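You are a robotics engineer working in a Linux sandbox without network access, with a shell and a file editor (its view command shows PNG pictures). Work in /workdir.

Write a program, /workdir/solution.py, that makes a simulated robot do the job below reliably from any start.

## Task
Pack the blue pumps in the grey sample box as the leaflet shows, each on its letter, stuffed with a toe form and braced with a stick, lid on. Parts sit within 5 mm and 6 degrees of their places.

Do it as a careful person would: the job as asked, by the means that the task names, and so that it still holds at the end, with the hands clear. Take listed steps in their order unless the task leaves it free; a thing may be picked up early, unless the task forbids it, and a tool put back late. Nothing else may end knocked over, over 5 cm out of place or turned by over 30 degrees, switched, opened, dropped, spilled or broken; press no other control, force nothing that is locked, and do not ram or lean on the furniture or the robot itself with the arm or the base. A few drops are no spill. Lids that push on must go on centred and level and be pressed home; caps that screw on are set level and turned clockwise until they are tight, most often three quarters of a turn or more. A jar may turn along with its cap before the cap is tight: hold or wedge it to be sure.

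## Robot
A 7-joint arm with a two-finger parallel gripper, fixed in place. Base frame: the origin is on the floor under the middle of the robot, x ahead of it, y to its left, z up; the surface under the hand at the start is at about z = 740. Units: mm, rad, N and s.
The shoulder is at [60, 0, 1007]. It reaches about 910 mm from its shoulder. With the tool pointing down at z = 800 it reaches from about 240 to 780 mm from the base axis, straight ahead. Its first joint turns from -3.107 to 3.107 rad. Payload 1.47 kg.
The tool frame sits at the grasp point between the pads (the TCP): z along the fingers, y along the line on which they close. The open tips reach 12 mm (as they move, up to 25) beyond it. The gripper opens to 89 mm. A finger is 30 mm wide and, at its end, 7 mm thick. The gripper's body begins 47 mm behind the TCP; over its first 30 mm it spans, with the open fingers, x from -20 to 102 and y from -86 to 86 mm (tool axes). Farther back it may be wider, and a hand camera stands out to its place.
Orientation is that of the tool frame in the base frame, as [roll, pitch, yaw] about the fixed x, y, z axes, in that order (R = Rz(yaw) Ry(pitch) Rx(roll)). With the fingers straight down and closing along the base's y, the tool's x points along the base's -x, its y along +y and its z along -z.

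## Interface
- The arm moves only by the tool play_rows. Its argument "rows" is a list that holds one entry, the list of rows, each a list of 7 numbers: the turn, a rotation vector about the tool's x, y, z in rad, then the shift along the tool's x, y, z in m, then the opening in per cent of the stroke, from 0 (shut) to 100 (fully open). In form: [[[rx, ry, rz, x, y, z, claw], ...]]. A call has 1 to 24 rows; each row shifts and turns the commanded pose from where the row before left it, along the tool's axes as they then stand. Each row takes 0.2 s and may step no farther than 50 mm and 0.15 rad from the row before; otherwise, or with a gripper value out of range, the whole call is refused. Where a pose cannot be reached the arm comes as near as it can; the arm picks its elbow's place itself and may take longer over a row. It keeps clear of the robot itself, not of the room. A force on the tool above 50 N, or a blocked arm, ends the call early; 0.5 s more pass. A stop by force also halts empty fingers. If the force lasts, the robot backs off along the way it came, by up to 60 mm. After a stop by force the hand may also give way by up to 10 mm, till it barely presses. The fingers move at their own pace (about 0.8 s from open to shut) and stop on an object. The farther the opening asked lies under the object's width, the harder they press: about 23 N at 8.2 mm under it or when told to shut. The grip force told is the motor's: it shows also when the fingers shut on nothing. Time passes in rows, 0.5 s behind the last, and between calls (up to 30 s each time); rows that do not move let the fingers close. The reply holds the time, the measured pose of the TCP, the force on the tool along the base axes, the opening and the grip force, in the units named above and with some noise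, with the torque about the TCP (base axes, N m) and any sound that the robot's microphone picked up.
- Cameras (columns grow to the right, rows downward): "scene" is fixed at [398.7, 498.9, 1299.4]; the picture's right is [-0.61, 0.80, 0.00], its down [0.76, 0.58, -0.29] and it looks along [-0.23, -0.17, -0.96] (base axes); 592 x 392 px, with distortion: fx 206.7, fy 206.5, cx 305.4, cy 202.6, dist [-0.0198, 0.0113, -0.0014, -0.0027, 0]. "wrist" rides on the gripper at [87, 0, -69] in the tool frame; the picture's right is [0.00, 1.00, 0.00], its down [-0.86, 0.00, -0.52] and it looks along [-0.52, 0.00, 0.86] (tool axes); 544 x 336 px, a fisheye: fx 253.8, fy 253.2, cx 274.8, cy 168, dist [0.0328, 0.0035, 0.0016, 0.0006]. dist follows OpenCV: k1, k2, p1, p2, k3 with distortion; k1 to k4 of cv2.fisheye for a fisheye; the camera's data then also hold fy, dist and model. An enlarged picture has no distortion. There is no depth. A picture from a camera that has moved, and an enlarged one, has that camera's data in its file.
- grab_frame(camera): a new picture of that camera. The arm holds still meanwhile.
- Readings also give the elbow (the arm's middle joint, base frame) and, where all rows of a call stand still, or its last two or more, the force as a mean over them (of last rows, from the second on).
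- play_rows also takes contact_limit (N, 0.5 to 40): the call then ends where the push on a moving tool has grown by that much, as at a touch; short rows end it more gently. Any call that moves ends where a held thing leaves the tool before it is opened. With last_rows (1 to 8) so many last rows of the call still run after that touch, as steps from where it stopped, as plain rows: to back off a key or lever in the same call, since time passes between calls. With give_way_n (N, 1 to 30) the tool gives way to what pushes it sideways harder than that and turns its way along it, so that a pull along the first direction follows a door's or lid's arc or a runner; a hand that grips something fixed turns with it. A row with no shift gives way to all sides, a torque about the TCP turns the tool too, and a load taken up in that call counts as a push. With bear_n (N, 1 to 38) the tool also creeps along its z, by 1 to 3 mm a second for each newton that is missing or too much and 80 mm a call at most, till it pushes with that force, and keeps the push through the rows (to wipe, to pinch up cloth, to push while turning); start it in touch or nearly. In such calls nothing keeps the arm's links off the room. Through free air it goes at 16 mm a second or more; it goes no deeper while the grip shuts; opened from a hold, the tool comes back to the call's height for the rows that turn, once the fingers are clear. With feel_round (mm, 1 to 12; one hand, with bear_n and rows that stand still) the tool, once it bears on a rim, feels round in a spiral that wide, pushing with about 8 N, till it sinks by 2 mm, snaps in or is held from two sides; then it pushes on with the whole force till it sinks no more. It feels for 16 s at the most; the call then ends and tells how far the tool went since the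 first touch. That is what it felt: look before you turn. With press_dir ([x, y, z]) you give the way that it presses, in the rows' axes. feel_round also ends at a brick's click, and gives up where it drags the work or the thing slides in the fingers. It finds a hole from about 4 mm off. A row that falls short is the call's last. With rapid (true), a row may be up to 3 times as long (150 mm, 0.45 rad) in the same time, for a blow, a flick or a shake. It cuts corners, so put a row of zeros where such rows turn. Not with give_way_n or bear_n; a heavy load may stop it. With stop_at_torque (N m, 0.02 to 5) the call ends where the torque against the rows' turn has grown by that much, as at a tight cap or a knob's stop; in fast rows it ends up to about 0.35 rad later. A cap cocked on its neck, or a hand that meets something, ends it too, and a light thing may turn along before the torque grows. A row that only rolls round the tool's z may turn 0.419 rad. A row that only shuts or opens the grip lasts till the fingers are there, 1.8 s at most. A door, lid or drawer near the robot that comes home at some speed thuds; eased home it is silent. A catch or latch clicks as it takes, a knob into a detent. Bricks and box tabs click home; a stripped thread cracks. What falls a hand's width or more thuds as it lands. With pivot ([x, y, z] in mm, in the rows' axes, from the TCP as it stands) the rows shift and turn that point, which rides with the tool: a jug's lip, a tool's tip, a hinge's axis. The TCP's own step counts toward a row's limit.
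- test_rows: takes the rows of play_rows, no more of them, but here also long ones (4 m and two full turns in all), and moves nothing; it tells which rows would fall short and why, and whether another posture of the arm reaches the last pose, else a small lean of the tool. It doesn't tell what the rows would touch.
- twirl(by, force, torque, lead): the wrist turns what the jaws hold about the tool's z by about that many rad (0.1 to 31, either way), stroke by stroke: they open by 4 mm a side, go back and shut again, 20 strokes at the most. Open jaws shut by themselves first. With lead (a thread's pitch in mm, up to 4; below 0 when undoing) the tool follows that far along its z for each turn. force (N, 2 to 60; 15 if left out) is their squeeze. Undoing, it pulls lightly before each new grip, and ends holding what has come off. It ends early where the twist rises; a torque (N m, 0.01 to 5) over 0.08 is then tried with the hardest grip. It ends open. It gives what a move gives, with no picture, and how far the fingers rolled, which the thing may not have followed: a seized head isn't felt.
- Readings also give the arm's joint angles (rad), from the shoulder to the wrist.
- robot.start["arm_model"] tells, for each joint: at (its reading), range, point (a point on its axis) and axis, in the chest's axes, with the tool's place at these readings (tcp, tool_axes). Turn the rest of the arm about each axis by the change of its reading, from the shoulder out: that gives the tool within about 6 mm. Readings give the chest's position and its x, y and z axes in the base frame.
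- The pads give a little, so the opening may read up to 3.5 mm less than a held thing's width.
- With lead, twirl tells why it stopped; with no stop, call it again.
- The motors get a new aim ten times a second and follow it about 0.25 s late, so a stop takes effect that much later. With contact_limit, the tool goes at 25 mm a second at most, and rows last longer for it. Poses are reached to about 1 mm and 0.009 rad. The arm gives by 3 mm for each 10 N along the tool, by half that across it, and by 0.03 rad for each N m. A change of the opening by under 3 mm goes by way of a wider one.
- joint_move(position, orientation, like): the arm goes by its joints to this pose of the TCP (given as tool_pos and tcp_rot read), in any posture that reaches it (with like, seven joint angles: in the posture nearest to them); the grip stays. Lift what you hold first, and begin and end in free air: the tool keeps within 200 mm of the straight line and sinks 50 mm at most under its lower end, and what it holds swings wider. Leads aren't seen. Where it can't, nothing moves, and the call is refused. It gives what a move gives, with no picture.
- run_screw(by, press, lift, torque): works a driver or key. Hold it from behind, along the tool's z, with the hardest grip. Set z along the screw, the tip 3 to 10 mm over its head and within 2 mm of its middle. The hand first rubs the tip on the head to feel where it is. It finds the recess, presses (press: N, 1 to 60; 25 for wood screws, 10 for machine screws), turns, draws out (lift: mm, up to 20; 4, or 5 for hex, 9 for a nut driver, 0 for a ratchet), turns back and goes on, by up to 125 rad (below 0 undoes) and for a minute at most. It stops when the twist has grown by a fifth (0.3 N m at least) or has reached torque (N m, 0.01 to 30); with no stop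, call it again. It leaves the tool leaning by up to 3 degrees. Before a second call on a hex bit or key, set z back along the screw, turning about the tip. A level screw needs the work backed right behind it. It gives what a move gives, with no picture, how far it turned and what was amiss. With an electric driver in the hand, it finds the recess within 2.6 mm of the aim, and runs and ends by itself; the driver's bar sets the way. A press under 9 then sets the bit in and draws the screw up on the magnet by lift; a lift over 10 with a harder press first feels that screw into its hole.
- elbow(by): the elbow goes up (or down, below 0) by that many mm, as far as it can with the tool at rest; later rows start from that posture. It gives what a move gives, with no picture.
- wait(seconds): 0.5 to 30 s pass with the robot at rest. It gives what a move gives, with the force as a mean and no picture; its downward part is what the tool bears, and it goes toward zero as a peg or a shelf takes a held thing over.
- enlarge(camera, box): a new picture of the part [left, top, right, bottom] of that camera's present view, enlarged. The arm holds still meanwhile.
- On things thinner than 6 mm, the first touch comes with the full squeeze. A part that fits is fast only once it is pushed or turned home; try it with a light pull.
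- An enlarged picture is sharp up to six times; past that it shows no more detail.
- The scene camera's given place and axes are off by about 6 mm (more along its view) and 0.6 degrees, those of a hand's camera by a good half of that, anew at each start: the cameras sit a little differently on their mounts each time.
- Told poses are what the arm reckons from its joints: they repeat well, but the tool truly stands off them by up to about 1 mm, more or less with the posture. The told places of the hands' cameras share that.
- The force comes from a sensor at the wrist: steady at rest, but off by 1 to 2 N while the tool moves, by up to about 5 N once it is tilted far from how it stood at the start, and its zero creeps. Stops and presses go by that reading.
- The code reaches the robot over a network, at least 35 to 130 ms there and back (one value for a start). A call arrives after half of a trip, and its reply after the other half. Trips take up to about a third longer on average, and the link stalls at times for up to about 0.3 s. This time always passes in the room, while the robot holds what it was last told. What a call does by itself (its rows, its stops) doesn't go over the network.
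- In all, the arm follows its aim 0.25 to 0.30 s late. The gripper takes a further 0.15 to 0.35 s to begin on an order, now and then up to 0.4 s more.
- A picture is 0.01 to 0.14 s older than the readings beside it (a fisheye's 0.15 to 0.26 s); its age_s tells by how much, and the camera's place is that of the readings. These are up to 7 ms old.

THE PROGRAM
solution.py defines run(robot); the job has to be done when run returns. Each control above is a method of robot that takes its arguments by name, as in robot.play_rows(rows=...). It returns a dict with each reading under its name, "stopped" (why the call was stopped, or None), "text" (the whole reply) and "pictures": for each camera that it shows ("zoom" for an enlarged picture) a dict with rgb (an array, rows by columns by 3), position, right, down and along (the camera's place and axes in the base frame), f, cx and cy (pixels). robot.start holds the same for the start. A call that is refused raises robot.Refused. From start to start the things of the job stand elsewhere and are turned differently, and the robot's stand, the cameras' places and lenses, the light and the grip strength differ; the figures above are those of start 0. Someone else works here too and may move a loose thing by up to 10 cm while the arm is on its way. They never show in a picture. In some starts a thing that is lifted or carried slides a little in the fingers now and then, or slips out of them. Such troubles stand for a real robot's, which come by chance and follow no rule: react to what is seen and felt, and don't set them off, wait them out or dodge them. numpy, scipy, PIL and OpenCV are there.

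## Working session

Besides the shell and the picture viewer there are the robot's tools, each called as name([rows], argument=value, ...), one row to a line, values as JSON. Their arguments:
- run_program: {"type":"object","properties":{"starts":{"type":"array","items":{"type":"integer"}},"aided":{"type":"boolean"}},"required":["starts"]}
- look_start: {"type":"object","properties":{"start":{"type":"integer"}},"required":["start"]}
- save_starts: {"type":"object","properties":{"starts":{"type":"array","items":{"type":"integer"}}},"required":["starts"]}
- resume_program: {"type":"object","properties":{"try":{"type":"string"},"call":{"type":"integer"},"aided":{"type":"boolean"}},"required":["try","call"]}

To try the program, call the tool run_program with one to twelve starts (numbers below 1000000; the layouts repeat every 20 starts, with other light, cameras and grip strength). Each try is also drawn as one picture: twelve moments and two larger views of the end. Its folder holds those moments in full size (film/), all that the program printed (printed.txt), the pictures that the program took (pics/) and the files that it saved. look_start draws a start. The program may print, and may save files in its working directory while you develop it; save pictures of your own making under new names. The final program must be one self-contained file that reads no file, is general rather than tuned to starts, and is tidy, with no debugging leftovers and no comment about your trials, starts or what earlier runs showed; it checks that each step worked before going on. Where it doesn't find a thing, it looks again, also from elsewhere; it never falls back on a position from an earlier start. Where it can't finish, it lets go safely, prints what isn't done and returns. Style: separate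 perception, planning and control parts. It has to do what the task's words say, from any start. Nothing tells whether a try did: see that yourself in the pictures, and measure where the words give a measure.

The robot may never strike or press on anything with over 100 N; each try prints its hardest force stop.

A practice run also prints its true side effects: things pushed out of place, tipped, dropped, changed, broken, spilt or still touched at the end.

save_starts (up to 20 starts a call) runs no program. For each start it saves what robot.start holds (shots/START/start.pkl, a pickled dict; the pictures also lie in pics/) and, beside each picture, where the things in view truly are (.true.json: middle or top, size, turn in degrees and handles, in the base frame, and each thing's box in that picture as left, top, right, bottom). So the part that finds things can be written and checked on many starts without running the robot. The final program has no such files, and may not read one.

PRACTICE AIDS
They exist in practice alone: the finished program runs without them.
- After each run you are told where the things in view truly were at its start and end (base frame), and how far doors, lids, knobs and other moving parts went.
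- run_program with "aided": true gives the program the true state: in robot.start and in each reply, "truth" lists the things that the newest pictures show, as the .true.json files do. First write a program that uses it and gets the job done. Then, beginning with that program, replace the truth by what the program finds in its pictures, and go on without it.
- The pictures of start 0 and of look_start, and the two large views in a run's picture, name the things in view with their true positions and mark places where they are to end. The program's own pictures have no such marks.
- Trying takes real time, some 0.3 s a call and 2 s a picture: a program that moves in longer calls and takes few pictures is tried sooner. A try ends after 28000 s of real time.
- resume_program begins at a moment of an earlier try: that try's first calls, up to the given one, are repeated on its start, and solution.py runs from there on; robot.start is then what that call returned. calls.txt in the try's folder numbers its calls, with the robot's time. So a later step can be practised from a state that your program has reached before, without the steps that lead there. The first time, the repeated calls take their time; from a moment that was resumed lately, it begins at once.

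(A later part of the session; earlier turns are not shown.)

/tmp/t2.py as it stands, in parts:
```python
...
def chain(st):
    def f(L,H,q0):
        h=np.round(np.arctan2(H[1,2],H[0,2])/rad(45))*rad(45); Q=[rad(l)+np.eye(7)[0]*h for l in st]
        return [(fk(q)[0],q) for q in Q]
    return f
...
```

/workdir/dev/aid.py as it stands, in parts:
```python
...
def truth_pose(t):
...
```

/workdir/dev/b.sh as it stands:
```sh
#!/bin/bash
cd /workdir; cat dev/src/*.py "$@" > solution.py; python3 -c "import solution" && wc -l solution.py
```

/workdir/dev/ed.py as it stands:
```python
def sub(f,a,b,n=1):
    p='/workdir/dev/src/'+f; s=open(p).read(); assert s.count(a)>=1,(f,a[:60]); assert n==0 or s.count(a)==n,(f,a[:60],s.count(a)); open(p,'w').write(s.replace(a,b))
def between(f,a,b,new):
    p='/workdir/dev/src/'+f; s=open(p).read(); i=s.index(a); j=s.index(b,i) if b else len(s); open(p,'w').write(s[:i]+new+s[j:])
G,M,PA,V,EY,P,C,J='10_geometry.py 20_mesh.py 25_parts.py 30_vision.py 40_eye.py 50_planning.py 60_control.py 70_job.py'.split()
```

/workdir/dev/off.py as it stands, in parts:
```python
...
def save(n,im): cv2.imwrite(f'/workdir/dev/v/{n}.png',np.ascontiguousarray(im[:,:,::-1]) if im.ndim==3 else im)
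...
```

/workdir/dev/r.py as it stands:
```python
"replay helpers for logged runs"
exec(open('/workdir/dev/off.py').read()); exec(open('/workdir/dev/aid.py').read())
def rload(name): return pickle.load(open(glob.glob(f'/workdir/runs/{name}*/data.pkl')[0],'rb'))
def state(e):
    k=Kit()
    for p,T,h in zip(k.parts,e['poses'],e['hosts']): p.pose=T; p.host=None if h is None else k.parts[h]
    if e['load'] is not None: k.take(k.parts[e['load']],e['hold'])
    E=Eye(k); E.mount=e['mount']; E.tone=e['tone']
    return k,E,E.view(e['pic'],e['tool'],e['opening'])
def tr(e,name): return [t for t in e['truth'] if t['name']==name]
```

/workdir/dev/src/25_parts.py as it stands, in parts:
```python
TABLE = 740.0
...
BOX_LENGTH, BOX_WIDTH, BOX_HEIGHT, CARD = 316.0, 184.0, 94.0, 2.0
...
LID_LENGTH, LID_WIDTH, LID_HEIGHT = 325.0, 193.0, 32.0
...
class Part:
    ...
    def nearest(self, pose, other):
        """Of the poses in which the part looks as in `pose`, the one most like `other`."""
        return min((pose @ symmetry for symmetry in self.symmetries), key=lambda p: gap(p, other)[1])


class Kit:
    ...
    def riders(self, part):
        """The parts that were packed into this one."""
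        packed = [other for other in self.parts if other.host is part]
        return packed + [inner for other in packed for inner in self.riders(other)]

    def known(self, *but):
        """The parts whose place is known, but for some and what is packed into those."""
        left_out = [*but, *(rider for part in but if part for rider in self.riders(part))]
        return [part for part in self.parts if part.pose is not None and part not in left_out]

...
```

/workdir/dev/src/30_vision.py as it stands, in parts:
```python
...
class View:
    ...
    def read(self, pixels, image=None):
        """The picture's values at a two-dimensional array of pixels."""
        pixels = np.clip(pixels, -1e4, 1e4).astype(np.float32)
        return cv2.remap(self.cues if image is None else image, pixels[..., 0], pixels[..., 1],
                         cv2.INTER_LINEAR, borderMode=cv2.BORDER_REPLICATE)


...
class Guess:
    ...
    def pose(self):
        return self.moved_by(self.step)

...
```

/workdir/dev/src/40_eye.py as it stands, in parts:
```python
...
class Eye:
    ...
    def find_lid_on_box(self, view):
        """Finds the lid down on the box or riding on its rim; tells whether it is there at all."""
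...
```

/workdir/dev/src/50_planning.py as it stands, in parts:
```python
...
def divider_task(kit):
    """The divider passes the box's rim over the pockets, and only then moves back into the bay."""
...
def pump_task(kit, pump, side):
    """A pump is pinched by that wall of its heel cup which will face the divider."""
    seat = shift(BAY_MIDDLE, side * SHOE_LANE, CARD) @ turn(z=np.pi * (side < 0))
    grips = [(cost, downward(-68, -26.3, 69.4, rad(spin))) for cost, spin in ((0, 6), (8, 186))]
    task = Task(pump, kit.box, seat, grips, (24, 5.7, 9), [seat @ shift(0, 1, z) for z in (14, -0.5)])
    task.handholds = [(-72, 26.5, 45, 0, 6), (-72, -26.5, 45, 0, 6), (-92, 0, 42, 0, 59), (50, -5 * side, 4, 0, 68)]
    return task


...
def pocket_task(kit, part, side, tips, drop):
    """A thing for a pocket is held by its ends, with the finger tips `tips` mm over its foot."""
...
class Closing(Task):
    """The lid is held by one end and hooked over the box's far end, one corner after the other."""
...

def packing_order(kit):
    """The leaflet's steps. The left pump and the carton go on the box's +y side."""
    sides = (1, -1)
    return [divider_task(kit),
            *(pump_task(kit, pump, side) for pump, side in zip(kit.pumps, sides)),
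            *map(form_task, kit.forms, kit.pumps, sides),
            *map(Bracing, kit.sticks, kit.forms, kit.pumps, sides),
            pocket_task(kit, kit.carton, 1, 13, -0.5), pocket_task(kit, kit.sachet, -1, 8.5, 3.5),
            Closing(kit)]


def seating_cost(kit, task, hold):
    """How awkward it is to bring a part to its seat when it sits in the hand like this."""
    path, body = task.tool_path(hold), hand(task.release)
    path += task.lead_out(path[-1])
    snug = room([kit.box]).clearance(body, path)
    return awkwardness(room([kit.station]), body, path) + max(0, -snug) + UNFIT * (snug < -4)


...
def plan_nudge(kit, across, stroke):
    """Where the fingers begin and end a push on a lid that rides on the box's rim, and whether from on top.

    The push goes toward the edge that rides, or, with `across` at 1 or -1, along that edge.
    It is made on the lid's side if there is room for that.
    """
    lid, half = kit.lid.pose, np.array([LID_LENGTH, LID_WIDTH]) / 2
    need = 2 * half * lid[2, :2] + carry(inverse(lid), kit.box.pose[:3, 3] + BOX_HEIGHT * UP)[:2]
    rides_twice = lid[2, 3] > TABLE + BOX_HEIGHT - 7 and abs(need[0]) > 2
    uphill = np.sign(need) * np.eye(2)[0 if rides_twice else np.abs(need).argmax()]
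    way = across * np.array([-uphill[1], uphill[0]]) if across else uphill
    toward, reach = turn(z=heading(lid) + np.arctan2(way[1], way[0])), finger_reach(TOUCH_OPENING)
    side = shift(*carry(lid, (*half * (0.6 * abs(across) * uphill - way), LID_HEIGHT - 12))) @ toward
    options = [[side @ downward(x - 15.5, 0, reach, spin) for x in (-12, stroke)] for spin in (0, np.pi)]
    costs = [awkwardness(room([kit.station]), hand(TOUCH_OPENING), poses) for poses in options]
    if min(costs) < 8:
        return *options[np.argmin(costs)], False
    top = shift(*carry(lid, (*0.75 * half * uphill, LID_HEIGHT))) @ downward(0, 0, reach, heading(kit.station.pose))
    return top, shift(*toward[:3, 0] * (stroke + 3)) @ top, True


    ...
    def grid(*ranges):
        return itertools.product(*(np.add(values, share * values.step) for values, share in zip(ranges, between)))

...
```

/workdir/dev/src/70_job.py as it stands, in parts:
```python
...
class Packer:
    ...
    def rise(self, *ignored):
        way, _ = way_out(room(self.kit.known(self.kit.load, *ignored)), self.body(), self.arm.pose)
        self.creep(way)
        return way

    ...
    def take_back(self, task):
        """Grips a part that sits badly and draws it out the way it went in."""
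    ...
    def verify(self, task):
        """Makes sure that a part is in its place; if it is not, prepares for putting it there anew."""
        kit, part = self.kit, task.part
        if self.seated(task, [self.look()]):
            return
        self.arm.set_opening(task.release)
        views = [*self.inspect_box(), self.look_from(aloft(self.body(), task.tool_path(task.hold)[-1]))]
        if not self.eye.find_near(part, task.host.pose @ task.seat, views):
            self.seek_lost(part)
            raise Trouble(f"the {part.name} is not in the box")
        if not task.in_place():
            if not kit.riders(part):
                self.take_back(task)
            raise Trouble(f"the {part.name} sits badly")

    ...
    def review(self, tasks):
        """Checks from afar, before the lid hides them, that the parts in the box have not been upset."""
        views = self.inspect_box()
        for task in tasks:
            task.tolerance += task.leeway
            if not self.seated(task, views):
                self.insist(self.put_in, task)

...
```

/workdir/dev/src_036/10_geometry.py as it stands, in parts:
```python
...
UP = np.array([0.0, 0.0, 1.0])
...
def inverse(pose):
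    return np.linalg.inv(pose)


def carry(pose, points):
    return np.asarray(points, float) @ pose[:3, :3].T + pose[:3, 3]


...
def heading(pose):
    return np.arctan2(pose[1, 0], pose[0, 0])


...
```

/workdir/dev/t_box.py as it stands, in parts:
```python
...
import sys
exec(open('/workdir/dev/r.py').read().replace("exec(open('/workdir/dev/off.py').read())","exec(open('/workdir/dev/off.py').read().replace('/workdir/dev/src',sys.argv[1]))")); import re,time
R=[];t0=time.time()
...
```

```bash
cd /workdir && sed -n '/FETCH sachet/,$p' runs/053_start161/log.txt | cut -c1-140 | grep -v "   q \[" | grep -v "SEATED\|track \(div\|left\|right\|toe\|stick\|carton\)"; cat runs/053_start161/printed.txt | tail -3; echo; grep -n -A22 "toe form does not go in" runs/053_start163/log.txt | cut -c1-140 | grep -v "   q \["; grep "SEATED right" runs/053_start163/log.txt
```

```text
[557|260] FETCH sachet
[567|265]   #64 locat sachet OK m0.67 n93 c0.67 (2.7,3.2,0.0,-0.1|t0/0) 
[571|266]   MOVED leaflet [ -25. -830.  -90.] tilt 0
[571|267]   #65 still sachet OK m0.75 n116 c0.62 (2.7,3.2,0.0,-0.1|t0/0) fit(3.1,3.4,0.0,-0.9|t0/0)
[576|269]   shut 50.0
[582|271]   MOVED leaflet [ 25. 830.  90.] tilt 0
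[582|271] DELIVER sachet
[582|272]   #66 refit sachet OK m0.71 n115 c0.63 (2.4,3.6,-0.8,-0.5|t2/0) dh [0.4 0.7 1. ] [-1.1  1.2  0.3]
[589|274]   SLIDE sachet [-35.7   3.3 139.7] at [ 180. -200.    8.] tilt 180
[589|274]   STOP row 23: the held thing left the tool; the comma F [-0.8  1.2  0. ] w 15.0
[589|274] PRINT Once more: stopped in row 23: the held thing left the tool; the commanded pose is now the 
[591|276]   #67 track sachet FAIL m0.00 n136 c0.02 (32.1,26.6,138.8,-47.4|t0/180) 
[606|283]   #69 locat box OK m0.58 n267 c0.55 (1.8,-1.4,0.0,-0.0|t0/0) 
[606|283]   #69 track box OK m0.61 n337 c0.49 (1.9,-1.6,0.0,-0.0|t0/0) 
[610|286]   #70 find_ sachet FAIL m0.16 n97 c0.17 (31.6,25.6,138.8,-47.6|t0/180) 
[616|289]   #71 locat sachet FAIL m0.32 n18 c0.65 (31.6,25.6,0.0,-47.6|t0/180) 
[630|299]   #74 locat sachet OK m0.34 n59 c0.60 (-1.9,2.2,0.0,1.4|t0/180) 
[630|299] PRINT Once more: the sachet is not in the box.
[630|299] FETCH sachet
[630|299] DRAG sachet
[643|303]   #75 locat sachet OK m0.39 n96 c0.59 (-1.8,-1.3,0.0,-0.1|t0/180) 
[648|305]   #76 still sachet OK m0.38 n114 c0.51 (-1.8,-1.3,0.0,-0.1|t0/180) fit(-2.8,0.5,0.0,0.0|t0/180)
[655|308]   MOVED drying sachet [-23. -32.   0.] tilt 177
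[655|308]   STOP row 11: the force on the tool changed by as muc F [ 0.2  0.4 -0.8] w 52.5
[666|314]   #77 locat sachet OK m0.30 n55 c0.60 (-3.7,-1.2,0.0,-2.4|t0/180) 
[671|318]   #78 locat sachet OK m0.37 n93 c0.62 (-2.2,-1.2,0.0,-1.1|t0/180) 
[676|320]   #79 still sachet OK m0.46 n117 c0.59 (-2.2,-1.2,0.0,-1.1|t0/180) fit(-1.2,-1.4,0.0,-0.6|t0/180)
[680|322]   shut 50.0
[686|324] DELIVER sachet
[686|325]   #80 refit sachet OK m0.47 n124 c0.57 (-2.3,-2.2,0.3,-1.0|t2/180) dh [0.  0.8 0.2] [-1.6  0.1  0.3]
[692|329]   #81 locat box OK m0.59 n145 c0.68 (1.9,-1.3,0.0,-0.1|t0/0) 
[692|329]   #81 refit sachet OK m0.52 n125 c0.49 (-0.3,-2.3,0.3,-0.5|t1/178) dh [ 0.  -0.7  0.5] [1.3 0.1 0. ]
[692|329]   #81 track box OK m0.61 n177 c0.74 (1.9,-1.3,0.0,-0.1|t0/0) 
[696|331]   #82 refit sachet OK m0.49 n67 c0.46 (-1.3,-2.1,-0.4,-0.3|t0/179) dh [-0.1  0.3  0.1] [-0.1 -0.2 -0.7]
[696|331]   #82 track box OK m0.56 n137 c0.82 (2.0,-0.9,0.0,-0.1|t0/0) 
[700|333]   SLIDE sachet [-0.   0.   2.9] at [ 183. -137.   60.] tilt 180
[704|336]   #83 track sachet OK m0.47 n61 c0.61 (-1.3,-1.4,-2.4,0.0|t0/180) 
[704|336] REVIEW 
[715|343]   #85 locat box OK m0.56 n264 c0.58 (1.9,-1.0,0.0,-0.1|t0/0) 
[715|343]   #85 track box OK m0.63 n339 c0.55 (1.6,-1.3,0.0,-0.1|t0/0) 
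[715|343]   #85 track sachet FAIL m0.28 n37 c0.65 (-1.6,-1.0,-2.4,0.1|t0/180) 
[715|344]   #86 track sachet FAIL m0.28 n37 c0.63 (-1.6,-1.0,-2.4,0.1|t0/180) 
[730|350]   #88 locat box OK m0.57 n261 c0.56 (1.6,-1.4,0.0,-0.1|t0/0) 
[730|350]   #88 track box OK m0.62 n342 c0.53 (2.0,-1.3,0.0,-0.1|t0/0) 
[738|353]   #89 find_ sachet OK m0.42 n94 c0.58 (-1.3,-2.2,-1.7,-0.1|t0/180) 
[738|353] FETCH lid
[744|356]   #90 locat lid OK m0.75 n181 c0.95 (-1.4,-2.2,0.0,0.1|t0/0) 
[756|364]   #91 locat lid OK m0.65 n248 c0.83 (-1.8,-2.3,0.0,0.3|t0/0) 
[764|367]   #92 still lid OK m0.48 n73 c0.19 (-1.8,-2.3,0.0,0.3|t0/0) fit(1.9,-3.0,0.0,-0.2|t0/0)
[769|369]   shut 31.8
[778|372] DELIVER lid
[778|373]   #93 refit lid OK m0.86 n101 c0.22 (-0.1,-1.6,9.9,-0.7|t3/0) dh [-0.  10.1  2.5] [-3.5 -0.  -0.1]
[780|374]   SLIDE lid [ -0.2 -12.2   1.1] at [144. 349. 193.] tilt 5
[789|376]   SLIDE lid [-11.4  12.4   0.7] at [206. -14. 150.] tilt 14
[789|377]   #94 refit lid OK m0.51 n105 c0.57 (-5.0,11.0,4.6,3.4|t12/14) dh [-0.1 -8.4 -1.9] [ 2.7 -0.  -0.5]
[789|377]   #94 still box OK m0.61 n198 c0.19 (2.0,-1.3,0.0,-0.1|t0/0) fit(2.4,-4.3,0.0,-0.3|t0/0)
[790|379]   #95 refit lid OK m0.50 n104 c0.58 (-5.1,11.8,4.8,3.8|t11/13) dh [-0.  -0.3 -0.1] [ 0.1 -0.   0. ]
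[790|379]   #95 still box OK m0.57 n189 c0.17 (2.0,-1.3,0.0,-0.1|t0/0) fit(2.2,-4.0,0.0,-0.5|t0/0)
[798|381]   SLIDE lid [ 1.8 12.1 -0.7] at [214. -12. 123.] tilt 5
[799|382]   SLIDE lid [-3.6 -9.6  2.5] at [211. -12. 111.] tilt 12
[804|384] PRESS_LID lid
[810|388]   #96 find_ lid OK m0.79 n214 c0.94 (0.8,1.8,-1.7,-0.4|t11/12) 
[810|388] NUDGE_LID 
[823|393]   MOVED sample box lid [-1.  7. -6.] tilt 11
[832|398]   #97 find_ lid OK m0.76 n211 c0.96 (0.9,2.1,-0.5,-0.2|t11/11) 
[832|398] NUDGE_LID 
[843|402]   MOVED sample box [ 8. -1.  0.] tilt 0
[843|402]   MOVED box divider [ 8. -1.  0.] tilt 0
[843|402]   MOVED left blue pump [ 8. -1.  0.] tilt 0
[843|402]   MOVED right blue pump [ 8. -1.  0.] tilt 0
[843|402]   MOVED drying sachet [ 8. -1.  0.] tilt 180
[844|403]   STOP row 3: the held thing left the tool; the comman F [ 0.1  0.5 -0.5] w 3.8
[844|403] PRINT Once more: stopped in row 3: the held thing left the tool; the commanded pose is now the m
[845|404] PRESS_LID lid
[849|407]   #98 find_ lid OK m0.78 n211 c0.93 (1.4,1.9,-1.2,0.0|t10/11) 
[849|407] NUDGE_LID 
[858|411]   MOVED left blue pump [ 8. -1.  0.] tilt 0
[865|416]   #99 find_ lid OK m0.72 n213 c0.91 (1.8,1.9,-1.5,0.1|t10/11) 
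[865|416] NUDGE_LID 
[875|420]   MOVED sample box [ 8. -1.  0.] tilt 0
[875|420]   MOVED sample box lid [ 8. -1.  0.] tilt 11
[875|420]   MOVED box divider [ 8. -1.  0.] tilt 0
[881|425]   #100 find_ lid OK m0.70 n213 c0.92 (2.0,1.8,-1.7,-0.1|t10/11) 
[881|425] NUDGE_LID 
[894|430]   MOVED sample box lid [-2.  3. -8.] tilt 10
[903|435]   #101 find_ lid OK m0.66 n209 c0.95 (2.3,1.5,-1.8,0.1|t10/10) 
[903|435] NUDGE_LID 
[916|439]   MOVED sample box [-1. -8.  0.] tilt 0
[916|439]   MOVED sample box lid [-1. -8. -1.] tilt 10
[924|444]   #102 find_ lid OK m0.66 n209 c0.95 (2.8,2.2,-0.9,0.1|t10/10) 
[924|444] NUDGE_LID 
[934|448]   MOVED sample box lid [12.  1.  1.] tilt 9
[941|453]   #103 find_ lid OK m0.72 n211 c0.93 (2.5,1.2,-1.2,-0.1|t9/9) 
[941|453] NUDGE_LID 
[954|457]   MOVED sample box [0. 9. 0.] tilt 0
[954|457]   MOVED sample box lid [-2. 10.  0.] tilt 9
[954|457]   MOVED box divider [-1.  8.  0.] tilt 0
[954|457]   MOVED left blue pump [-1.  9.  0.] tilt 0
[954|457]   MOVED right blue pump [-1.  8.  0.] tilt 0
[954|457]   MOVED heel tip carton [1. 9. 0.] tilt 0
[957|459] PRINT Once more: the lid does not go down.
[957|459] PRESS_LID lid
[962|462]   #104 find_ lid OK m0.71 n210 c0.94 (3.5,2.4,-1.0,-0.7|t9/9) 
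[962|462] NUDGE_LID 
[972|466]   MOVED sample box lid [  8.  -1. -14.] tilt 0
[979|471]   #105 find_ lid OK m0.75 n205 c0.94 (0.4,-0.9,-0.7,-0.1|t2/0) 
[990|475]   STOP row 16: the force on the tool changed by as muc F [-0.3  0.5  0.4] w 3.8
[995|478] END cpu 93

69:[277|129] PRINT Once more: the toe form does not go in.
70-[281|130] DELIVER toe form
71-[281|131]   #35 refit toe form OK m0.53 n93 c0.59 (-3.2,1.2,4.1,1.3|t10/10) dh [ 0.2 -0.1 -0.2] [0.  0.3 0. ]
72-[286|135]   #36 locat box OK m0.53 n223 c0.54 (-1.2,0.4,0.0,0.3|t0/0) 
73-[286|135]   #36 refit toe form OK m0.55 n90 c0.56 (-3.9,2.1,3.7,0.9|t10/9) dh [-0.   0.1  0. ] [-0.  -0.1 -0. ]
74-[286|135]   #36 track right pump OK m0.50 n252 c0.53 (0.8,0.2,-0.2,-0.4|t1/0) 
75-[292|137]   #37 refit toe form OK m0.64 n90 c0.47 (-3.6,2.1,3.7,1.2|t10/10) dh [-0.2  0.6  0. ] [-0.4 -0.4  0.1]
76-[292|137]   #37 track right pump OK m0.44 n154 c0.41 (0.4,0.1,-0.2,-0.7|t1/0) 
77-[299|139]   short 3.1 0.005 q [  5  12   1 132   1  44  95]
78-[306|143]   #38 track toe form OK m0.71 n101 c0.47 (0.3,0.5,-0.1,-0.0|t0/0) 
79-[306|143] SEATED toe form est [ 2.8 -0.1  0. ] 0.7 true [ 3.  -2.2 -0.5] -0.0
80-[306|143] FETCH stick
81-[315|147]   #39 locat stick OK m0.81 n104 c0.92 (3.1,-0.2,0.0,0.4|t0/9) 
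82-[320|149]   #40 still stick OK m0.83 n122 c0.74 (3.1,-0.2,0.0,0.4|t0/9) fit(2.1,0.2,0.0,0.5|t0/9)
83-[324|151]   shut 6.8
84-[330|153] DELIVER stick
85-[343|157]   #41 locat box OK m0.56 n203 c0.45 (-1.2,-0.0,0.0,0.3|t0/0) 
86-[343|157]   #41 refit stick OK m0.80 n46 c0.68 (-2.1,0.5,-1.2,-0.1|t14/10) dh [0.3 0.  0.6] [ 0.   0.3 -0.1]
87-[343|157]   #41 track left pump OK m0.57 n204 c0.61 (-2.0,0.3,-0.1,-0.1|t1/0) 
88-[343|157]   #41 track toe form OK m0.60 n55 c0.85 (-2.6,0.3,-0.1,-0.2|t1/0) 
89-[352|160]   #42 refit stick OK m0.68 n47 c0.63 (-1.9,0.1,-0.7,1.0|t15/11) dh [-0.1 -0.  -0.3] [ 0.  -0.3 -0.1]
90-[352|160]   #42 track left pump OK m0.54 n115 c0.71 (-2.5,0.1,-0.1,0.3|t1/0) 
91-[352|160]   #42 track toe form OK m0.56 n86 c0.33 (-2.6,-0.0,-0.1,-0.2|t1/0) 
[185|85] SEATED right pump est [0.3 1.3 0.3] 0.8 true [-0.3  1.   0.5] 1.0
[604|271] SEATED right pump est [-5.   1.7  0.9] 0.3 true [-4.2  2.3  0.5] 1.0
```

```bash
cd /workdir && export OMP_NUM_THREADS=1 OPENBLAS_NUM_THREADS=1 && cat > /tmp/t.py <<'E'
exec(open('/workdir/dev/r.py').read())
import re
def report(name,idx):
  D=rload(name); ims=[]
  for n in idx:
    e=D[n]; k,E,v=state(e); b=tr(e,'sample box'); l=tr(e,'sample box lid')[0]
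    E.find_lid_on_box(v); lid=k.lid.pose
    B=truth_pose(b[0]) if b else None
    half=np.array([LID_LENGTH, LID_WIDTH]) / 2
    need = 2 * half * lid[2, :2] + carry(inverse(lid), k.box.pose[:3, 3] + BOX_HEIGHT * UP)[:2]
    rel=inverse(k.box.pose)@lid
    rel=k.lid.nearest(rel,np.eye(4))
    print(n,'true c in box',None if B is None else carry(inverse(B),l['centre']),'yaw',None if B is None else round(l['yaw']-b[0]['yaw']),'tilt',l['tilt'],'| est c',carry(rel,(0,0,16)),'rise x,y',2*half*rel[2,:2],'yaw %.1f'%np.degrees(heading(rel)),'need',need,'boxerr',None if B is None else (inverse(B)@k.box.pose)[:2,3])
    ims.append(v.rgb)
  return ims
ims=report('053_start161',range(96,106)); save('a',grid([ims[i] for i in (0,1,5,8)],2))
report('051_start137',range(84,87))
E
python3 /tmp/t.py
```

```text
96 true c in box [ 10. -15. 109.] yaw -3 tilt 12 | est c [ 10.3 -14.7 107. ] rise x,y [-33.   32.6] yaw -3.3 need [-42.8  44.1] boxerr [ 2.  -1.3]
97 true c in box [  4. -16. 102.] yaw -3 tilt 11 | est c [  2.8 -15.5 101.2] rise x,y [-19.7  33.4] yaw -3.1 need [-22.9  47.2] boxerr [ 3.  -1.3]
98 true c in box [  3. -16. 102.] yaw -3 tilt 11 | est c [  3.2  -7.7 100.5] rise x,y [-18.3  33.2] yaw -2.9 need [-21.6  39.4] boxerr [ 2.  -9.3]
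99 true c in box [  3. -16. 102.] yaw -3 tilt 11 | est c [  3.6   0.3 100.2] rise x,y [-18.3  33.3] yaw -2.8 need [-21.6  31.7] boxerr [  2.  -17.3]
100 true c in box [  2. -16. 102.] yaw -3 tilt 11 | est c [  3.8   8.2 100. ] rise x,y [-17.9  32.9] yaw -3.1 need [-20.9  23.5] boxerr [  1.  -25.3]
101 true c in box [ -0. -18.  94.] yaw -2 tilt 10 | est c [ 0.3  6.  91.9] rise x,y [-1.1 33.4] yaw -1.8 need [-1.2 27.9] boxerr [  2.  -25.3]
102 true c in box [  0.3 -18.   93. ] yaw -1 tilt 10 | est c [ 8.7  5.7 91.9] rise x,y [ 0.  33.2] yaw -1.8 need [-8.5 27.7] boxerr [ -5.6 -24.4]
103 true c in box [-0.9 -6.  94. ] yaw 0 tilt 9 | est c [ 7.3 16.9 92.6] rise x,y [ 2.4 30.8] yaw -1.0 need [-4.6 14.2] boxerr [ -5.6 -24.4]
104 true c in box [-2. -8. 94.] yaw 0 tilt 9 | est c [-1.3 16.1 92.8] rise x,y [-5.2 31. ] yaw -0.6 need [-3.8 15.3] boxerr [  3.  -24.3]
105 true c in box [-1.  0. 80.] yaw 0 tilt 0 | est c [-4.1 23.5 79.3] rise x,y [10.5 -0.9] yaw -0.0 need [ 15.1 -24.4] boxerr [  3.  -24.3]
84 true c in box [ 10.9  -7.7 109. ] yaw 0 tilt 11 | est c [  4.3  -7.2 106.7] rise x,y [-31.7  31.8] yaw -1.0 need [-34.9  36.6] boxerr [ 6. -1.]
85 true c in box [ 1.7 -7.9 94. ] yaw 0 tilt 9 | est c [-4.4 -7.4 93.7] rise x,y [-0.  32.2] yaw -0.9 need [ 4.3 39.6] boxerr [ 6. -1.]
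86 true c in box [ 1.4 -0.1 80. ] yaw 0 tilt 0 | est c [-4.6 -0.1 79.2] rise x,y [ 0.1 -0.6] yaw -1.0 need [ 4.7 -0.6] boxerr [ 6. -1.]
```

View /workdir/dev/v/a.png

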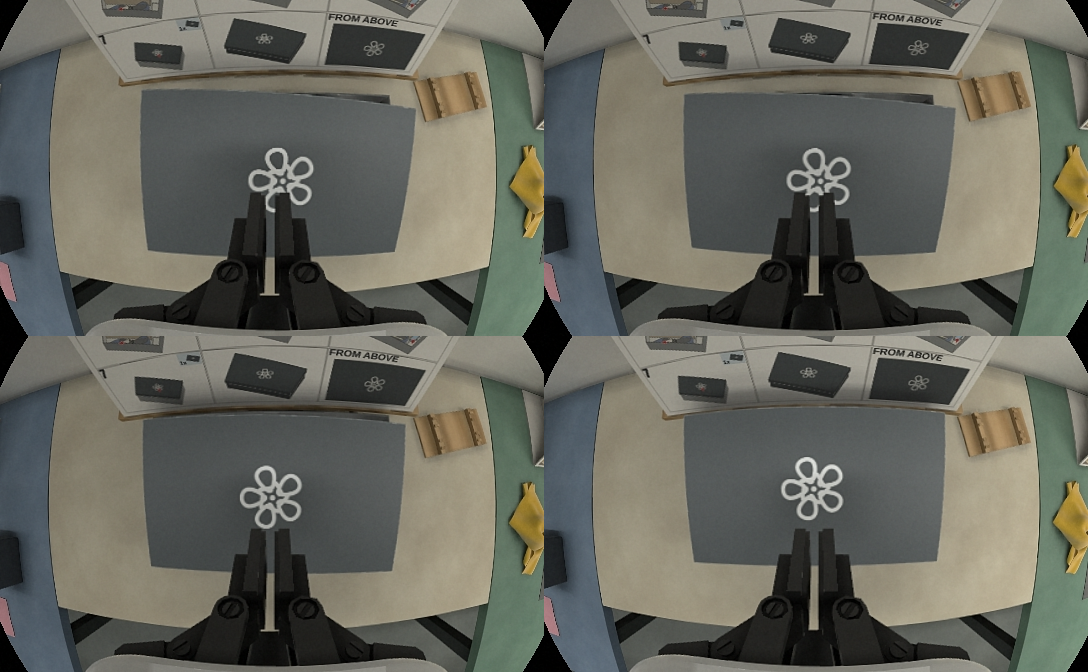

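```bash
cd /workdir && cat > /tmp/e.py <<'E'
exec(open('dev/ed.py').read())
sub(P,'''    need = 2 * half * lid[2, :2] + carry(inverse(lid), kit.box.pose[:3, 3] + BOX_HEIGHT * UP)[:2]
    rides_twice = lid[2, 3] > TABLE + BOX_HEIGHT - 7 and abs(need[0]) > 2
    uphill = np.sign(need) * np.eye(2)[0 if rides_twice else np.abs(need).argmax()]
''','''    rise = 2 * half * lid[2, :2]
    need = rise + carry(inverse(lid), kit.box.pose[:3, 3] + BOX_HEIGHT * UP)[:2]
    end_rides = (lid[2, 3] > TABLE + BOX_HEIGHT - 7 or abs(rise[0]) > 14) and abs(need[0]) > 2
    uphill = np.sign(need) * np.eye(2)[0 if end_rides else np.abs(need).argmax()]
''')
sub(P,'''    The push goes toward the edge that rides, or, with `across` at 1 or -1, along that edge.
''','''    The push goes toward the edge that rides, an end first, or, with `across` at 1 or -1, along that edge.
''')
between(P,'def packing_order(kit):','def seating_cost','''def packing_order(kit):
    """The leaflet's steps. The left pump and the carton go on the box's +y side.

    A pump's step comes up again after its form's, since the form may push it along as it slides in.
    """
    sides = (1, -1)
    pumps = [pump_task(kit, pump, side) for pump, side in zip(kit.pumps, sides)]
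    forms = map(form_task, kit.forms, kit.pumps, sides)
    return [divider_task(kit), *pumps, *itertools.chain(*zip(forms, pumps)),
            *map(Bracing, kit.sticks, kit.forms, kit.pumps, sides),
            pocket_task(kit, kit.carton, 1, 13, -0.5), pocket_task(kit, kit.sachet, -1, 8.5, 3.5),
            Closing(kit)]


''')
sub(P,'''(50, -5 * side, 4, 0, 68)]
''','''(50, -5 * side, 4, 0, 68)]
    task.tolerance, task.leeway = 3.7, 2.8
''')
sub(J,"        for task in tasks:\n            task.tolerance","        for task in dict.fromkeys(tasks):\n            task.tolerance")
sub(J,"            if not kit.riders(part):\n                self.take_back(task)","            if not kit.braced(part):\n                self.take_back(task)")
sub(PA,'''    def known(self, *but):''','''    def braced(self, part):
        """Whether a stick is in the way of taking a part out."""
        return any(stick.host in (part, part.host) for stick in self.sticks if stick is not part)

    def known(self, *but):''')
E
python3 /tmp/e.py; cat dev/res.py; grep -n "SEATED toe form" runs/053_start163/log.txt | head -2; sed -n 56,69p runs/053_start163/log.txt | cut -c1-150
```

```text
# resume support: RES=(run name, call)
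def _survey(s):
    import glob
    D=pickle.load(open(glob.glob(f'/workdir/runs/{RES[0]}*/data.pkl')[0],'rb')); e=[e for e in D if e['n']<=RES[1]][-1]; k=s.kit; LG.D[:]=D[:7]; LG.n=RES[1]
    for p,T,h in zip(k.parts,e['poses'],e['hosts']): p.pose=T; p.host=None if h is None else k.parts[h]
    if e['load'] is not None: k.take(k.parts[e['load']],e['hold'])
    s.eye.mount=e['mount']; s.eye.tone=e['tone']; s.arm.claw=0. if k.load else 100*s.arm.opening/88.9
    if len(RES)>2: RES[2](s)
Packer.survey=_survey
_co=Packer.put_in; SEEN=set()
def _pi(s,t):
    if t.hold is None: t.hold=inverse(t.grips[0][1])
    first=t.part not in SEEN; SEEN.add(t.part)
    if not(first and t.part.host and t.part is not s.kit.lid): _co(s,t)
Packer.put_in=_pi
_run2=run
def run(robot):
    robot.start=dict(robot.wait(seconds=.5)); robot.start['arm_model']=pickle.load(open('/workdir/shots/19/start.pkl','rb'))['arm_model']; _run2(robot)
56:[231|108] SEATED toe form est [ 1.7 -0.7  0.2] 1.2 true [ 2.2 -0.5 -0.5] -0.0
79:[306|143] SEATED toe form est [ 2.8 -0.1  0. ] 0.7 true [ 3.  -2.2 -0.5] -0.0
[231|108] SEATED toe form est [ 1.7 -0.7  0.2] 1.2 true [ 2.2 -0.5 -0.5] -0.0
[231|108] FETCH toe form
[236|112]   #30 locat toe form OK m0.64 n138 c0.82 (-2.8,-0.2,0.5,-0.1|t0/0) 
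[240|114]   #31 still toe form OK m0.54 n146 c0.71 (-2.8,-0.2,0.5,-0.1|t0/0) fit(-2.1,-0.0,0.5,-0.0|t0/0)
[244|116]   shut 18.0
[250|118] DELIVER toe form
[250|119]   #32 refit toe form OK m0.52 n95 c0.46 (-3.5,0.1,1.7,0.3|t0/0) dh [ 0.1 -0.2 -1.3] [0.3 0.2 0.4]
[262|124]   #33 locat box OK m0.57 n223 c0.54 (-1.2,0.4,0.0,0.3|t0/0) 
[262|124]   #33 refit toe form OK m0.52 n93 c0.53 (-3.1,1.7,3.3,1.6|t10/10) dh [ 0.1 -0.1 -1.5] [ 0.3  0.1 -0.8]
[262|124]   #33 track right pump OK m0.52 n253 c0.55 (0.7,-0.1,-0.2,-0.1|t1/0) 
[268|126]   #34 refit toe form OK m0.61 n91 c0.37 (-3.5,2.1,3.3,1.1|t10/10) dh [-0.   0.1  0. ] [-0.1 -0.1  0.4]
[268|126]   #34 track right pump OK m0.39 n155 c0.36 (0.7,0.1,-0.2,-0.1|t1/0) 
[274|128]   STOP row 9: the force on the tool changed by as much F [0.4 1.7 1. ] w 18.0
[277|129] PRINT Once more: the toe form does not go in.
```

```bash
cd /workdir && dev/b.sh dev/log.py && wc -l solution.py && cat dev/src/70_job.py
```

```text
2308 solution.py
2308 solution.py
# ======================================================================================
# The job
# ======================================================================================

ATTEMPTS = 7
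SURVEYS = [[(250, 310), (190, 0), (250, -310)], [(150, -380), (240, -170), (240, 170), (150, 380)]]


class Packer:
    """Carries out the leaflet's steps and checks each of them."""

    def __init__(self, robot):
        self.arm, self.kit = Arm(robot), Kit()
        self.eye, self.ways_back, self.doubted = Eye(self.kit), {}, {}

    # Moving

    def body(self):
        body = hand(self.arm.opening)
        return body + self.kit.load.solids.at(self.kit.hold) if self.kit.load else body

    def go(self, poses, **manner):
        if not self.arm.follow(poses, **manner):
            raise Trouble(self.arm.stopped)

    def creep(self, poses):
        self.go(poses, step=6, contact_limit=6)

    def rise(self, *ignored):
        way, _ = way_out(room(self.kit.known(self.kit.load, *ignored)), self.body(), self.arm.pose)
        self.creep(way)
        return way

    def pass_over(self, goal):
        """Goes over the table to near the goal."""
        load = self.kit.load
        first, *way = route(self.kit.station, self.body(), self.arm.pose, goal, load.sag if load else 0)
        self.creep([first])
        self.go(way, step=22 if load else 48)
        self.arm.raise_elbow()

    def unwind(self, goal):
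        """Rights the shoulder if it has wound round too far to reach the goal; tells whether it did."""
        pose = unwinding_pose(goal)
        if pose is None or self.kit.load or not self.arm.wound_up():
            return False
        self.pass_over(pose)
        self.arm.swing(pose, upright_posture(pose))
        return True

    def travel(self, goal):
        self.unwind(goal)
        self.pass_over(goal)
        if self.unwind(goal):
            self.pass_over(goal)
        self.creep([goal])

    # Looking

    def look(self):
        picture = self.arm.picture()
        if self.kit.load:
            self.kit.move(self.kit.load, self.arm.pose @ self.kit.hold)
        return self.eye.view(picture, self.arm.pose, self.arm.opening)

    def look_from(self, pose):
        self.travel(pose)
        return self.look()

    def scan(self, places):
        station = self.kit.station
        return [self.look_from(lookout(station, carry(station.pose, (x, y, 0)), 420)) for x, y in places]

    def find_table(self):
        """Looks to either side until the table's edges show; returns the views."""
        start, views = to_polar(self.arm.pose)[0], []
        for bearing in np.clip(start + np.array([0, -0.4, 0.4, -0.8, 0.8, -1.4, 1.4]), -2.0, 1.7):
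            pose = overhead(carry(shift(*SHOULDER[:2]) @ turn(z=bearing), (440, 0, 0)), 440)
            with contextlib.suppress(Trouble):
                self.arm.swing(pose, upright_posture(pose))
                views.append(self.look())
                if self.eye.find_table(views):
                    return views
        raise Trouble("the table is not to be seen")

    def survey(self):
        """Finds all the things, and how the camera sits on the hand."""
        kit, eye = self.kit, self.eye
        views = self.find_table() + self.scan(SURVEYS[0])
        for part in kit.parts[1:]:
            eye.locate(part, views)
            if part is kit.lid:
                eye.balance(views)
        for part in kit.parts:
            if part.pose is None:
                self.find(part)
        eye.tell_pumps_apart(views)
        eye.calibrate(views + self.views_of_box())

    def look_round(self):
        """Finds anew the things that lie loose on the table."""
        views = self.scan(SURVEYS[0])
        for part in self.kit.loose():
            self.eye.locate(part, views)

    def views_of_box(self):
        return [self.look_from(self.kit.box.pose @ downward(0, 0, 215, spin)) for spin in (0, np.pi)]

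    def inspect_box(self):
        """Views of the box from two sides, after its pose was refitted to them."""
        box = self.kit.box
        before, views = box.pose, self.views_of_box()
        self.find(box, views[-1])
        if gap(before, box.pose)[0] > 25:
            views = self.views_of_box()
        self.eye.track(box, views)
        return views

    def find(self, part, view=None):
        """Looks for a part in the view at hand, then from above its last place, then everywhere."""
        if part.pose is not None:
            if view and self.eye.locate(part, [view], nearby=True):
                return
            above = raised(self.arm.pose, 130) if self.kit.load else lookout(self.kit.station, part.pose[:3, 3], 380)
            if self.eye.locate(part, [self.look_from(above)], nearby=True):
                return
        for places in () if self.kit.load else SURVEYS:
            if self.eye.locate(part, self.scan(places)):
                return
        raise Trouble(f"the {part.name} is not to be seen")

    def confirm(self, part):
        """Checks from here that a part and its neighbours are still where the plan has them."""
        planned, here, view = part.pose, self.arm.pose, self.look()
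        self.find(part, view)
        distance, angle = gap(planned, part.pose)
        if distance > 9 or angle > rad(9) or gap(here, self.arm.pose)[0] > 3:
            raise Trouble(f"the {part.name} is not where it was")
        for other in self.eye.missed(view, self.kit.loose(part)):
            before = other.pose
            if self.eye.locate(other, [view], nearby=True) and gap(before, other.pose)[0] > 9:
                self.find(other)
                raise Trouble(f"the {other.name} is not where it was")
        return view

    def vouch_for(self, things, view):
        """Whether a close view shows one of these things, or the first was found again where it was doubted."""
        part = things[0]
        found_again = part in self.doubted and gap(self.doubted[part], part.pose)[0] < 4
        return found_again or any(self.eye.still_there(thing, view) for thing in things)

    # Handling

    def come_down(self, part, way, opening):
        """Follows a way down to a part, looking before and after; returns how far off the plan was."""
        planned = part.pose
        self.arm.set_opening(opening)
        self.travel(way[0])
        self.confirm(part)
        self.creep([part.pose @ inverse(planned) @ pose for pose in way])
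        if not self.vouch_for([part, *self.kit.riders(part)], self.look()):
            self.doubted[part] = part.pose
            raise Trouble(f"the {part.name} is not under the hand")
        return part.pose @ inverse(planned)

    def stroke(self, part, tool, slide, hover):
        """Feels for a part's top with the finger tips, and slides them along while they bear on it."""
        self.creep([raised(tool, hover)])
        if self.arm.follow([raised(tool, -11)], step=2, contact_limit=3):
            raise Trouble(f"the {part.name} is not felt")
        self.arm.wipe(slide @ self.arm.pose, 4)

    def drag(self, part, way, tool, opening, slide):
        """Slides a part, in a pinch or under the finger tips, to where it can be gripped."""
        arm = self.arm
        tool = self.come_down(part, way, opening) @ tool
        if opening == TOUCH_OPENING:
            self.stroke(part, tool, slide, 5)
        else:
            self.creep([tool @ shift(z=-DRAG_STANDOFF), tool])
            arm.set_opening(opening - PINCH_ROOM - 6)
            arm.follow([raised(tool, 3), raised(slide @ tool, 3), slide @ tool], step=6, contact_limit=10)
            arm.set_opening(opening)
            self.go([arm.pose @ shift(z=-DRAG_STANDOFF)], step=6)
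        part.pose = slide @ part.pose
        self.rise()
        self.find(part)

    def move_box(self, pinch, move):
        """Takes the box by its wall, and turns or shifts it a little."""
        arm, box = self.arm, self.kit.box
        pinch = self.come_down(box, [raised(pinch, 45), raised(pinch, 30)], 18) @ pinch
        self.creep([pinch])
        arm.set_opening(0)
        if 1 < arm.opening < 4:
            self.go(straight(arm.pose, move @ arm.pose), step=4)
            self.kit.move(box, move @ box.pose)
        arm.set_opening(18)
        self.go([raised(arm.pose, 110)], step=12)
        self.find(box, self.look())

    def make_room(self, task):
        """Slides a part, or else the box, until the part can be gripped; returns the plan for that grip."""
        for tries_left in reversed(range(5)):
            if plan := plan_pick(self.kit, task):
                return plan
            if not tries_left:
                raise Trouble(f"the {task.part.name} does not slide")
            if plan := plan_drag(self.kit, task):
                self.drag(task.part, *plan)
            elif plan := plan_box_move(self.kit, task):
                self.move_box(*plan)
            else:
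                self.look_round()
                raise Trouble(f"the {task.part.name} cannot be gripped where it lies")

    def fetch(self, task):
        arm, part = self.arm, task.part
        grip, hold, way = self.make_room(task)
        if len(task.postures) and arm.pose[2, 2] < -0.3:
            self.find(part)
            for posture in task.postures:
                arm.swing(arm.pose_at(posture), posture)
        self.come_down(part, way, task.opening)
        tool = part.pose @ grip
        self.creep([tool @ shift(z=-task.standoff), tool])
        self.ways_back[part] = [*way, tool]
        self.close_on(task, hold)
        self.creep([raised(arm.pose, 16)])
        self.ways_back[part] = [*self.rise()[::-1], tool]

    def put_back(self):
        """Sets down what the hand holds where it was taken from."""
        kit, arm, way = self.kit, self.arm, self.ways_back[self.kit.load]
        self.travel(way[0])
        arm.follow(way, step=4, contact_limit=5)
        arm.set_opening(arm.opening + 14)
        kit.put(None, way[-1] @ kit.first_hold)
        self.go([arm.pose @ shift(z=-RETREAT)], step=5)
        self.rise()

    def close_on(self, task, hold):
        self.arm.set_opening(0)
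        self.kit.take(task.part, hold)
        task.hold = hold
        if not task.fills(self.arm.opening):
            raise Trouble(f"the fingers have not closed on the {task.part.name}")

    def sight_load(self, task, view):
        """Refits the load; tells whether it is seen."""
        seen = self.eye.refit_load(view)
        if task.needs_new_grip(self.kit.hold):
            raise Trouble(f"the {task.part.name} does not sit well in the fingers")
        return seen

    def sight_seat(self, task, view):
        """Refits the load and what guides it."""
        if not self.sight_load(task, view) and task.misses < 4:
            task.misses += 1
            raise Trouble(f"the {task.part.name} is not seen in the hand")
        for guide in task.guides:
            self.eye.track(guide, [view])
        if task.part is self.kit.lid and not self.vouch_for([task.host], view):
            doubted = task.host.pose
            self.find(task.host)
            self.doubted[task.host] = doubted
            raise Trouble("the box is not where it was")

    def deliver(self, task):
        kit, arm = self.kit, self.arm
        if task.part not in kit.sticks:  # A stick hardly shows against the table.
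            self.sight_load(task, self.look())
        self.travel(raised(aloft(self.body(), task.tool_path(kit.hold)[0]), task.part.sag - SAG))
        self.sight_seat(task, self.look() if task.part is kit.lid else self.confirm(kit.box))
        first = task.tool_path(kit.hold)[0]
        self.creep([aloft(self.body(), first), first])
        self.sight_seat(task, self.look())
        path = task.tool_path(kit.hold)
        arm.follow(path, step=2, contact_limit=task.push)
        if gap(arm.pose, path[-1])[0] > task.slack:
            self.go([pose for pose in path[:0:-1] if pose[2, 3] > arm.pose[2, 3]] + path[:1], step=4)
            task.misses += 1
            raise Trouble(f"the {task.part.name} does not go in")
        arm.set_opening(task.release)
        kit.put(task.host, task.host.pose @ task.seat)
        self.go(task.lead_out(arm.pose), step=5)
        self.rise()

    def take_back(self, task):
        """Grips a part that sits badly and draws it out the way it went in."""
        tool = task.part.pose @ inverse(task.hold)
        way = [*task.lead_out(tool), tool]
        self.arm.set_opening(task.release + 3)
        self.travel(aloft(self.body(), way[0]))
        self.creep(way)
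        self.close_on(task, task.hold)
        self.go(task.tool_path(task.hold)[-2::-1], step=4)

    def seated(self, task, views):
        return self.eye.track(task.part, views, SEATED) and task.in_place()

    def verify(self, task):
        """Makes sure that a part is in its place; if it is not, prepares for putting it there anew."""
        kit, part = self.kit, task.part
        if self.seated(task, [self.look()]):
            return
        self.arm.set_opening(task.release)
        views = [*self.inspect_box(), self.look_from(aloft(self.body(), task.tool_path(task.hold)[-1]))]
        if not self.eye.find_near(part, task.host.pose @ task.seat, views):
            self.seek_lost(part)
            raise Trouble(f"the {part.name} is not in the box")
        if not task.in_place():
            if not kit.braced(part):
                self.take_back(task)
            raise Trouble(f"the {part.name} sits badly")

    def seek_lost(self, part):
        """Looks for a part that has fallen."""
        host, pose, part.fallen = part.host, part.pose, True
        part.host, part.pose = None, shift(*pose[:2, 3], TABLE) @ turn(z=heading(pose)) @ part.resting
        try:
            self.find(part)
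        except Trouble:
            part.host, part.pose = host, pose
            raise

    def press_home(self):
        """Presses on the lid's middle if it is down on the box; tells whether it is."""
        arm, reach = self.arm, finger_reach(TOUCH_OPENING)
        tool = shift(*carry(self.kit.lid.pose, LID_HEIGHT * UP)) @ downward(0, 0, reach, heading(self.kit.station.pose))
        home = at_height(tool, TABLE + BOX_HEIGHT + CARD + reach)
        self.travel(raised(home, 60))
        felt = not arm.follow([raised(home, 35), raised(home, -5)], step=2, contact_limit=3)
        down = felt and arm.pose[2, 3] < home[2, 3] + 3
        if down:
            arm.wipe(arm.pose, 12)
        self.go([raised(home, 100)], step=15)
        return down

    def nudge_lid(self, across, stroke):
        start, end, from_top = plan_nudge(self.kit, across, stroke)
        self.travel(raised(start, 60))
        if from_top:
            self.stroke(self.kit.lid, start, end @ inverse(start), 12)
        else:
            self.creep([start])
            self.arm.follow([end], step=2, contact_limit=8)
            self.go([start], step=8)
        self.go([raised(start, 60)], step=12)

    def press_lid(self, task):
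        """Nudges the lid off the box's rim if it rides there, and presses it home."""
        kit = self.kit
        self.arm.set_opening(TOUCH_OPENING)
        for nudge in (0, 7), (0, 7), (1, 5), (-1, 10), (0, 10), (1, 12):
            if not self.eye.find_lid_on_box(self.look_from(lookout(kit.station, kit.box.pose[:3, 3], 400))):
                self.seek_lost(kit.lid)
                raise Trouble("the lid is not on the box")
            if kit.lid.pose[2, 3] < TABLE + task.seat[2, 3] + 7 and self.press_home():
                return
            self.nudge_lid(*nudge)
        raise Trouble("the lid does not go down")

    def back_off(self, task):
        """Gets clear after a trouble; looks for a load that is lost, and puts back one that sits badly."""
        kit, arm = self.kit, self.arm
        lost = kit.load is not None and not task.fills(arm.opening)
        if lost:
            arm.set_opening(max(task.release, arm.opening + 6))
            pose = arm.pose @ kit.hold
            over_seat = np.linalg.norm((pose - task.host.pose @ task.seat)[:2, 3]) < 60
            kit.put(task.host if over_seat else None, pose)
        self.rise(*[task.part] * lost)
        if lost and not task.part.host:
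            self.seek_lost(task.part)
        if kit.load and task.needs_new_grip(kit.hold):
            task.misses += 1
            self.put_back()

    def insist(self, step, task):
        for attempt in range(ATTEMPTS):
            try:
                if attempt:
                    self.back_off(task)
                return step(task)
            except Trouble as trouble:
                print(f"Once more: {trouble}.")
        raise Trouble(f"the {task.part.name} is not packed")

    def put_in(self, task):
        if not task.part.host:
            if not self.kit.load:
                self.fetch(task)
            self.deliver(task)
        if task.part is self.kit.lid:
            self.press_lid(task)
        else:
            self.verify(task)

    def review(self, tasks):
        """Checks from afar, before the lid hides them, that the parts in the box have not been upset."""
        views = self.inspect_box()
        for task in dict.fromkeys(tasks):
            task.tolerance += task.leeway
            if not self.seated(task, views):
                self.insist(self.put_in, task)

    def pack(self):
        self.survey()
        *fillings, closing = packing_order(self.kit)
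        for task in fillings:
            if task.part is self.kit.carton:
                # The lid goes out over the table's edge now, as that also makes room behind it.
                self.insist(self.make_room, closing)
            self.insist(self.put_in, task)
        self.review(fillings)
        self.insist(self.put_in, closing)

    def give_up(self):
        self.rise()
        if self.kit.load:
            self.put_back()


def run(robot):
    packer = Packer(robot)
    try:
        packer.pack()
    except Trouble as trouble:
        kit = packer.kit
        left = [part.name for part in kit.parts[2:] if not part.host and part is not kit.rest]
        print(f"Not done: {trouble}. Still out of the box: {', '.join(left) or 'nothing'}.")
        with contextlib.suppress(Trouble):
            packer.give_up()
```

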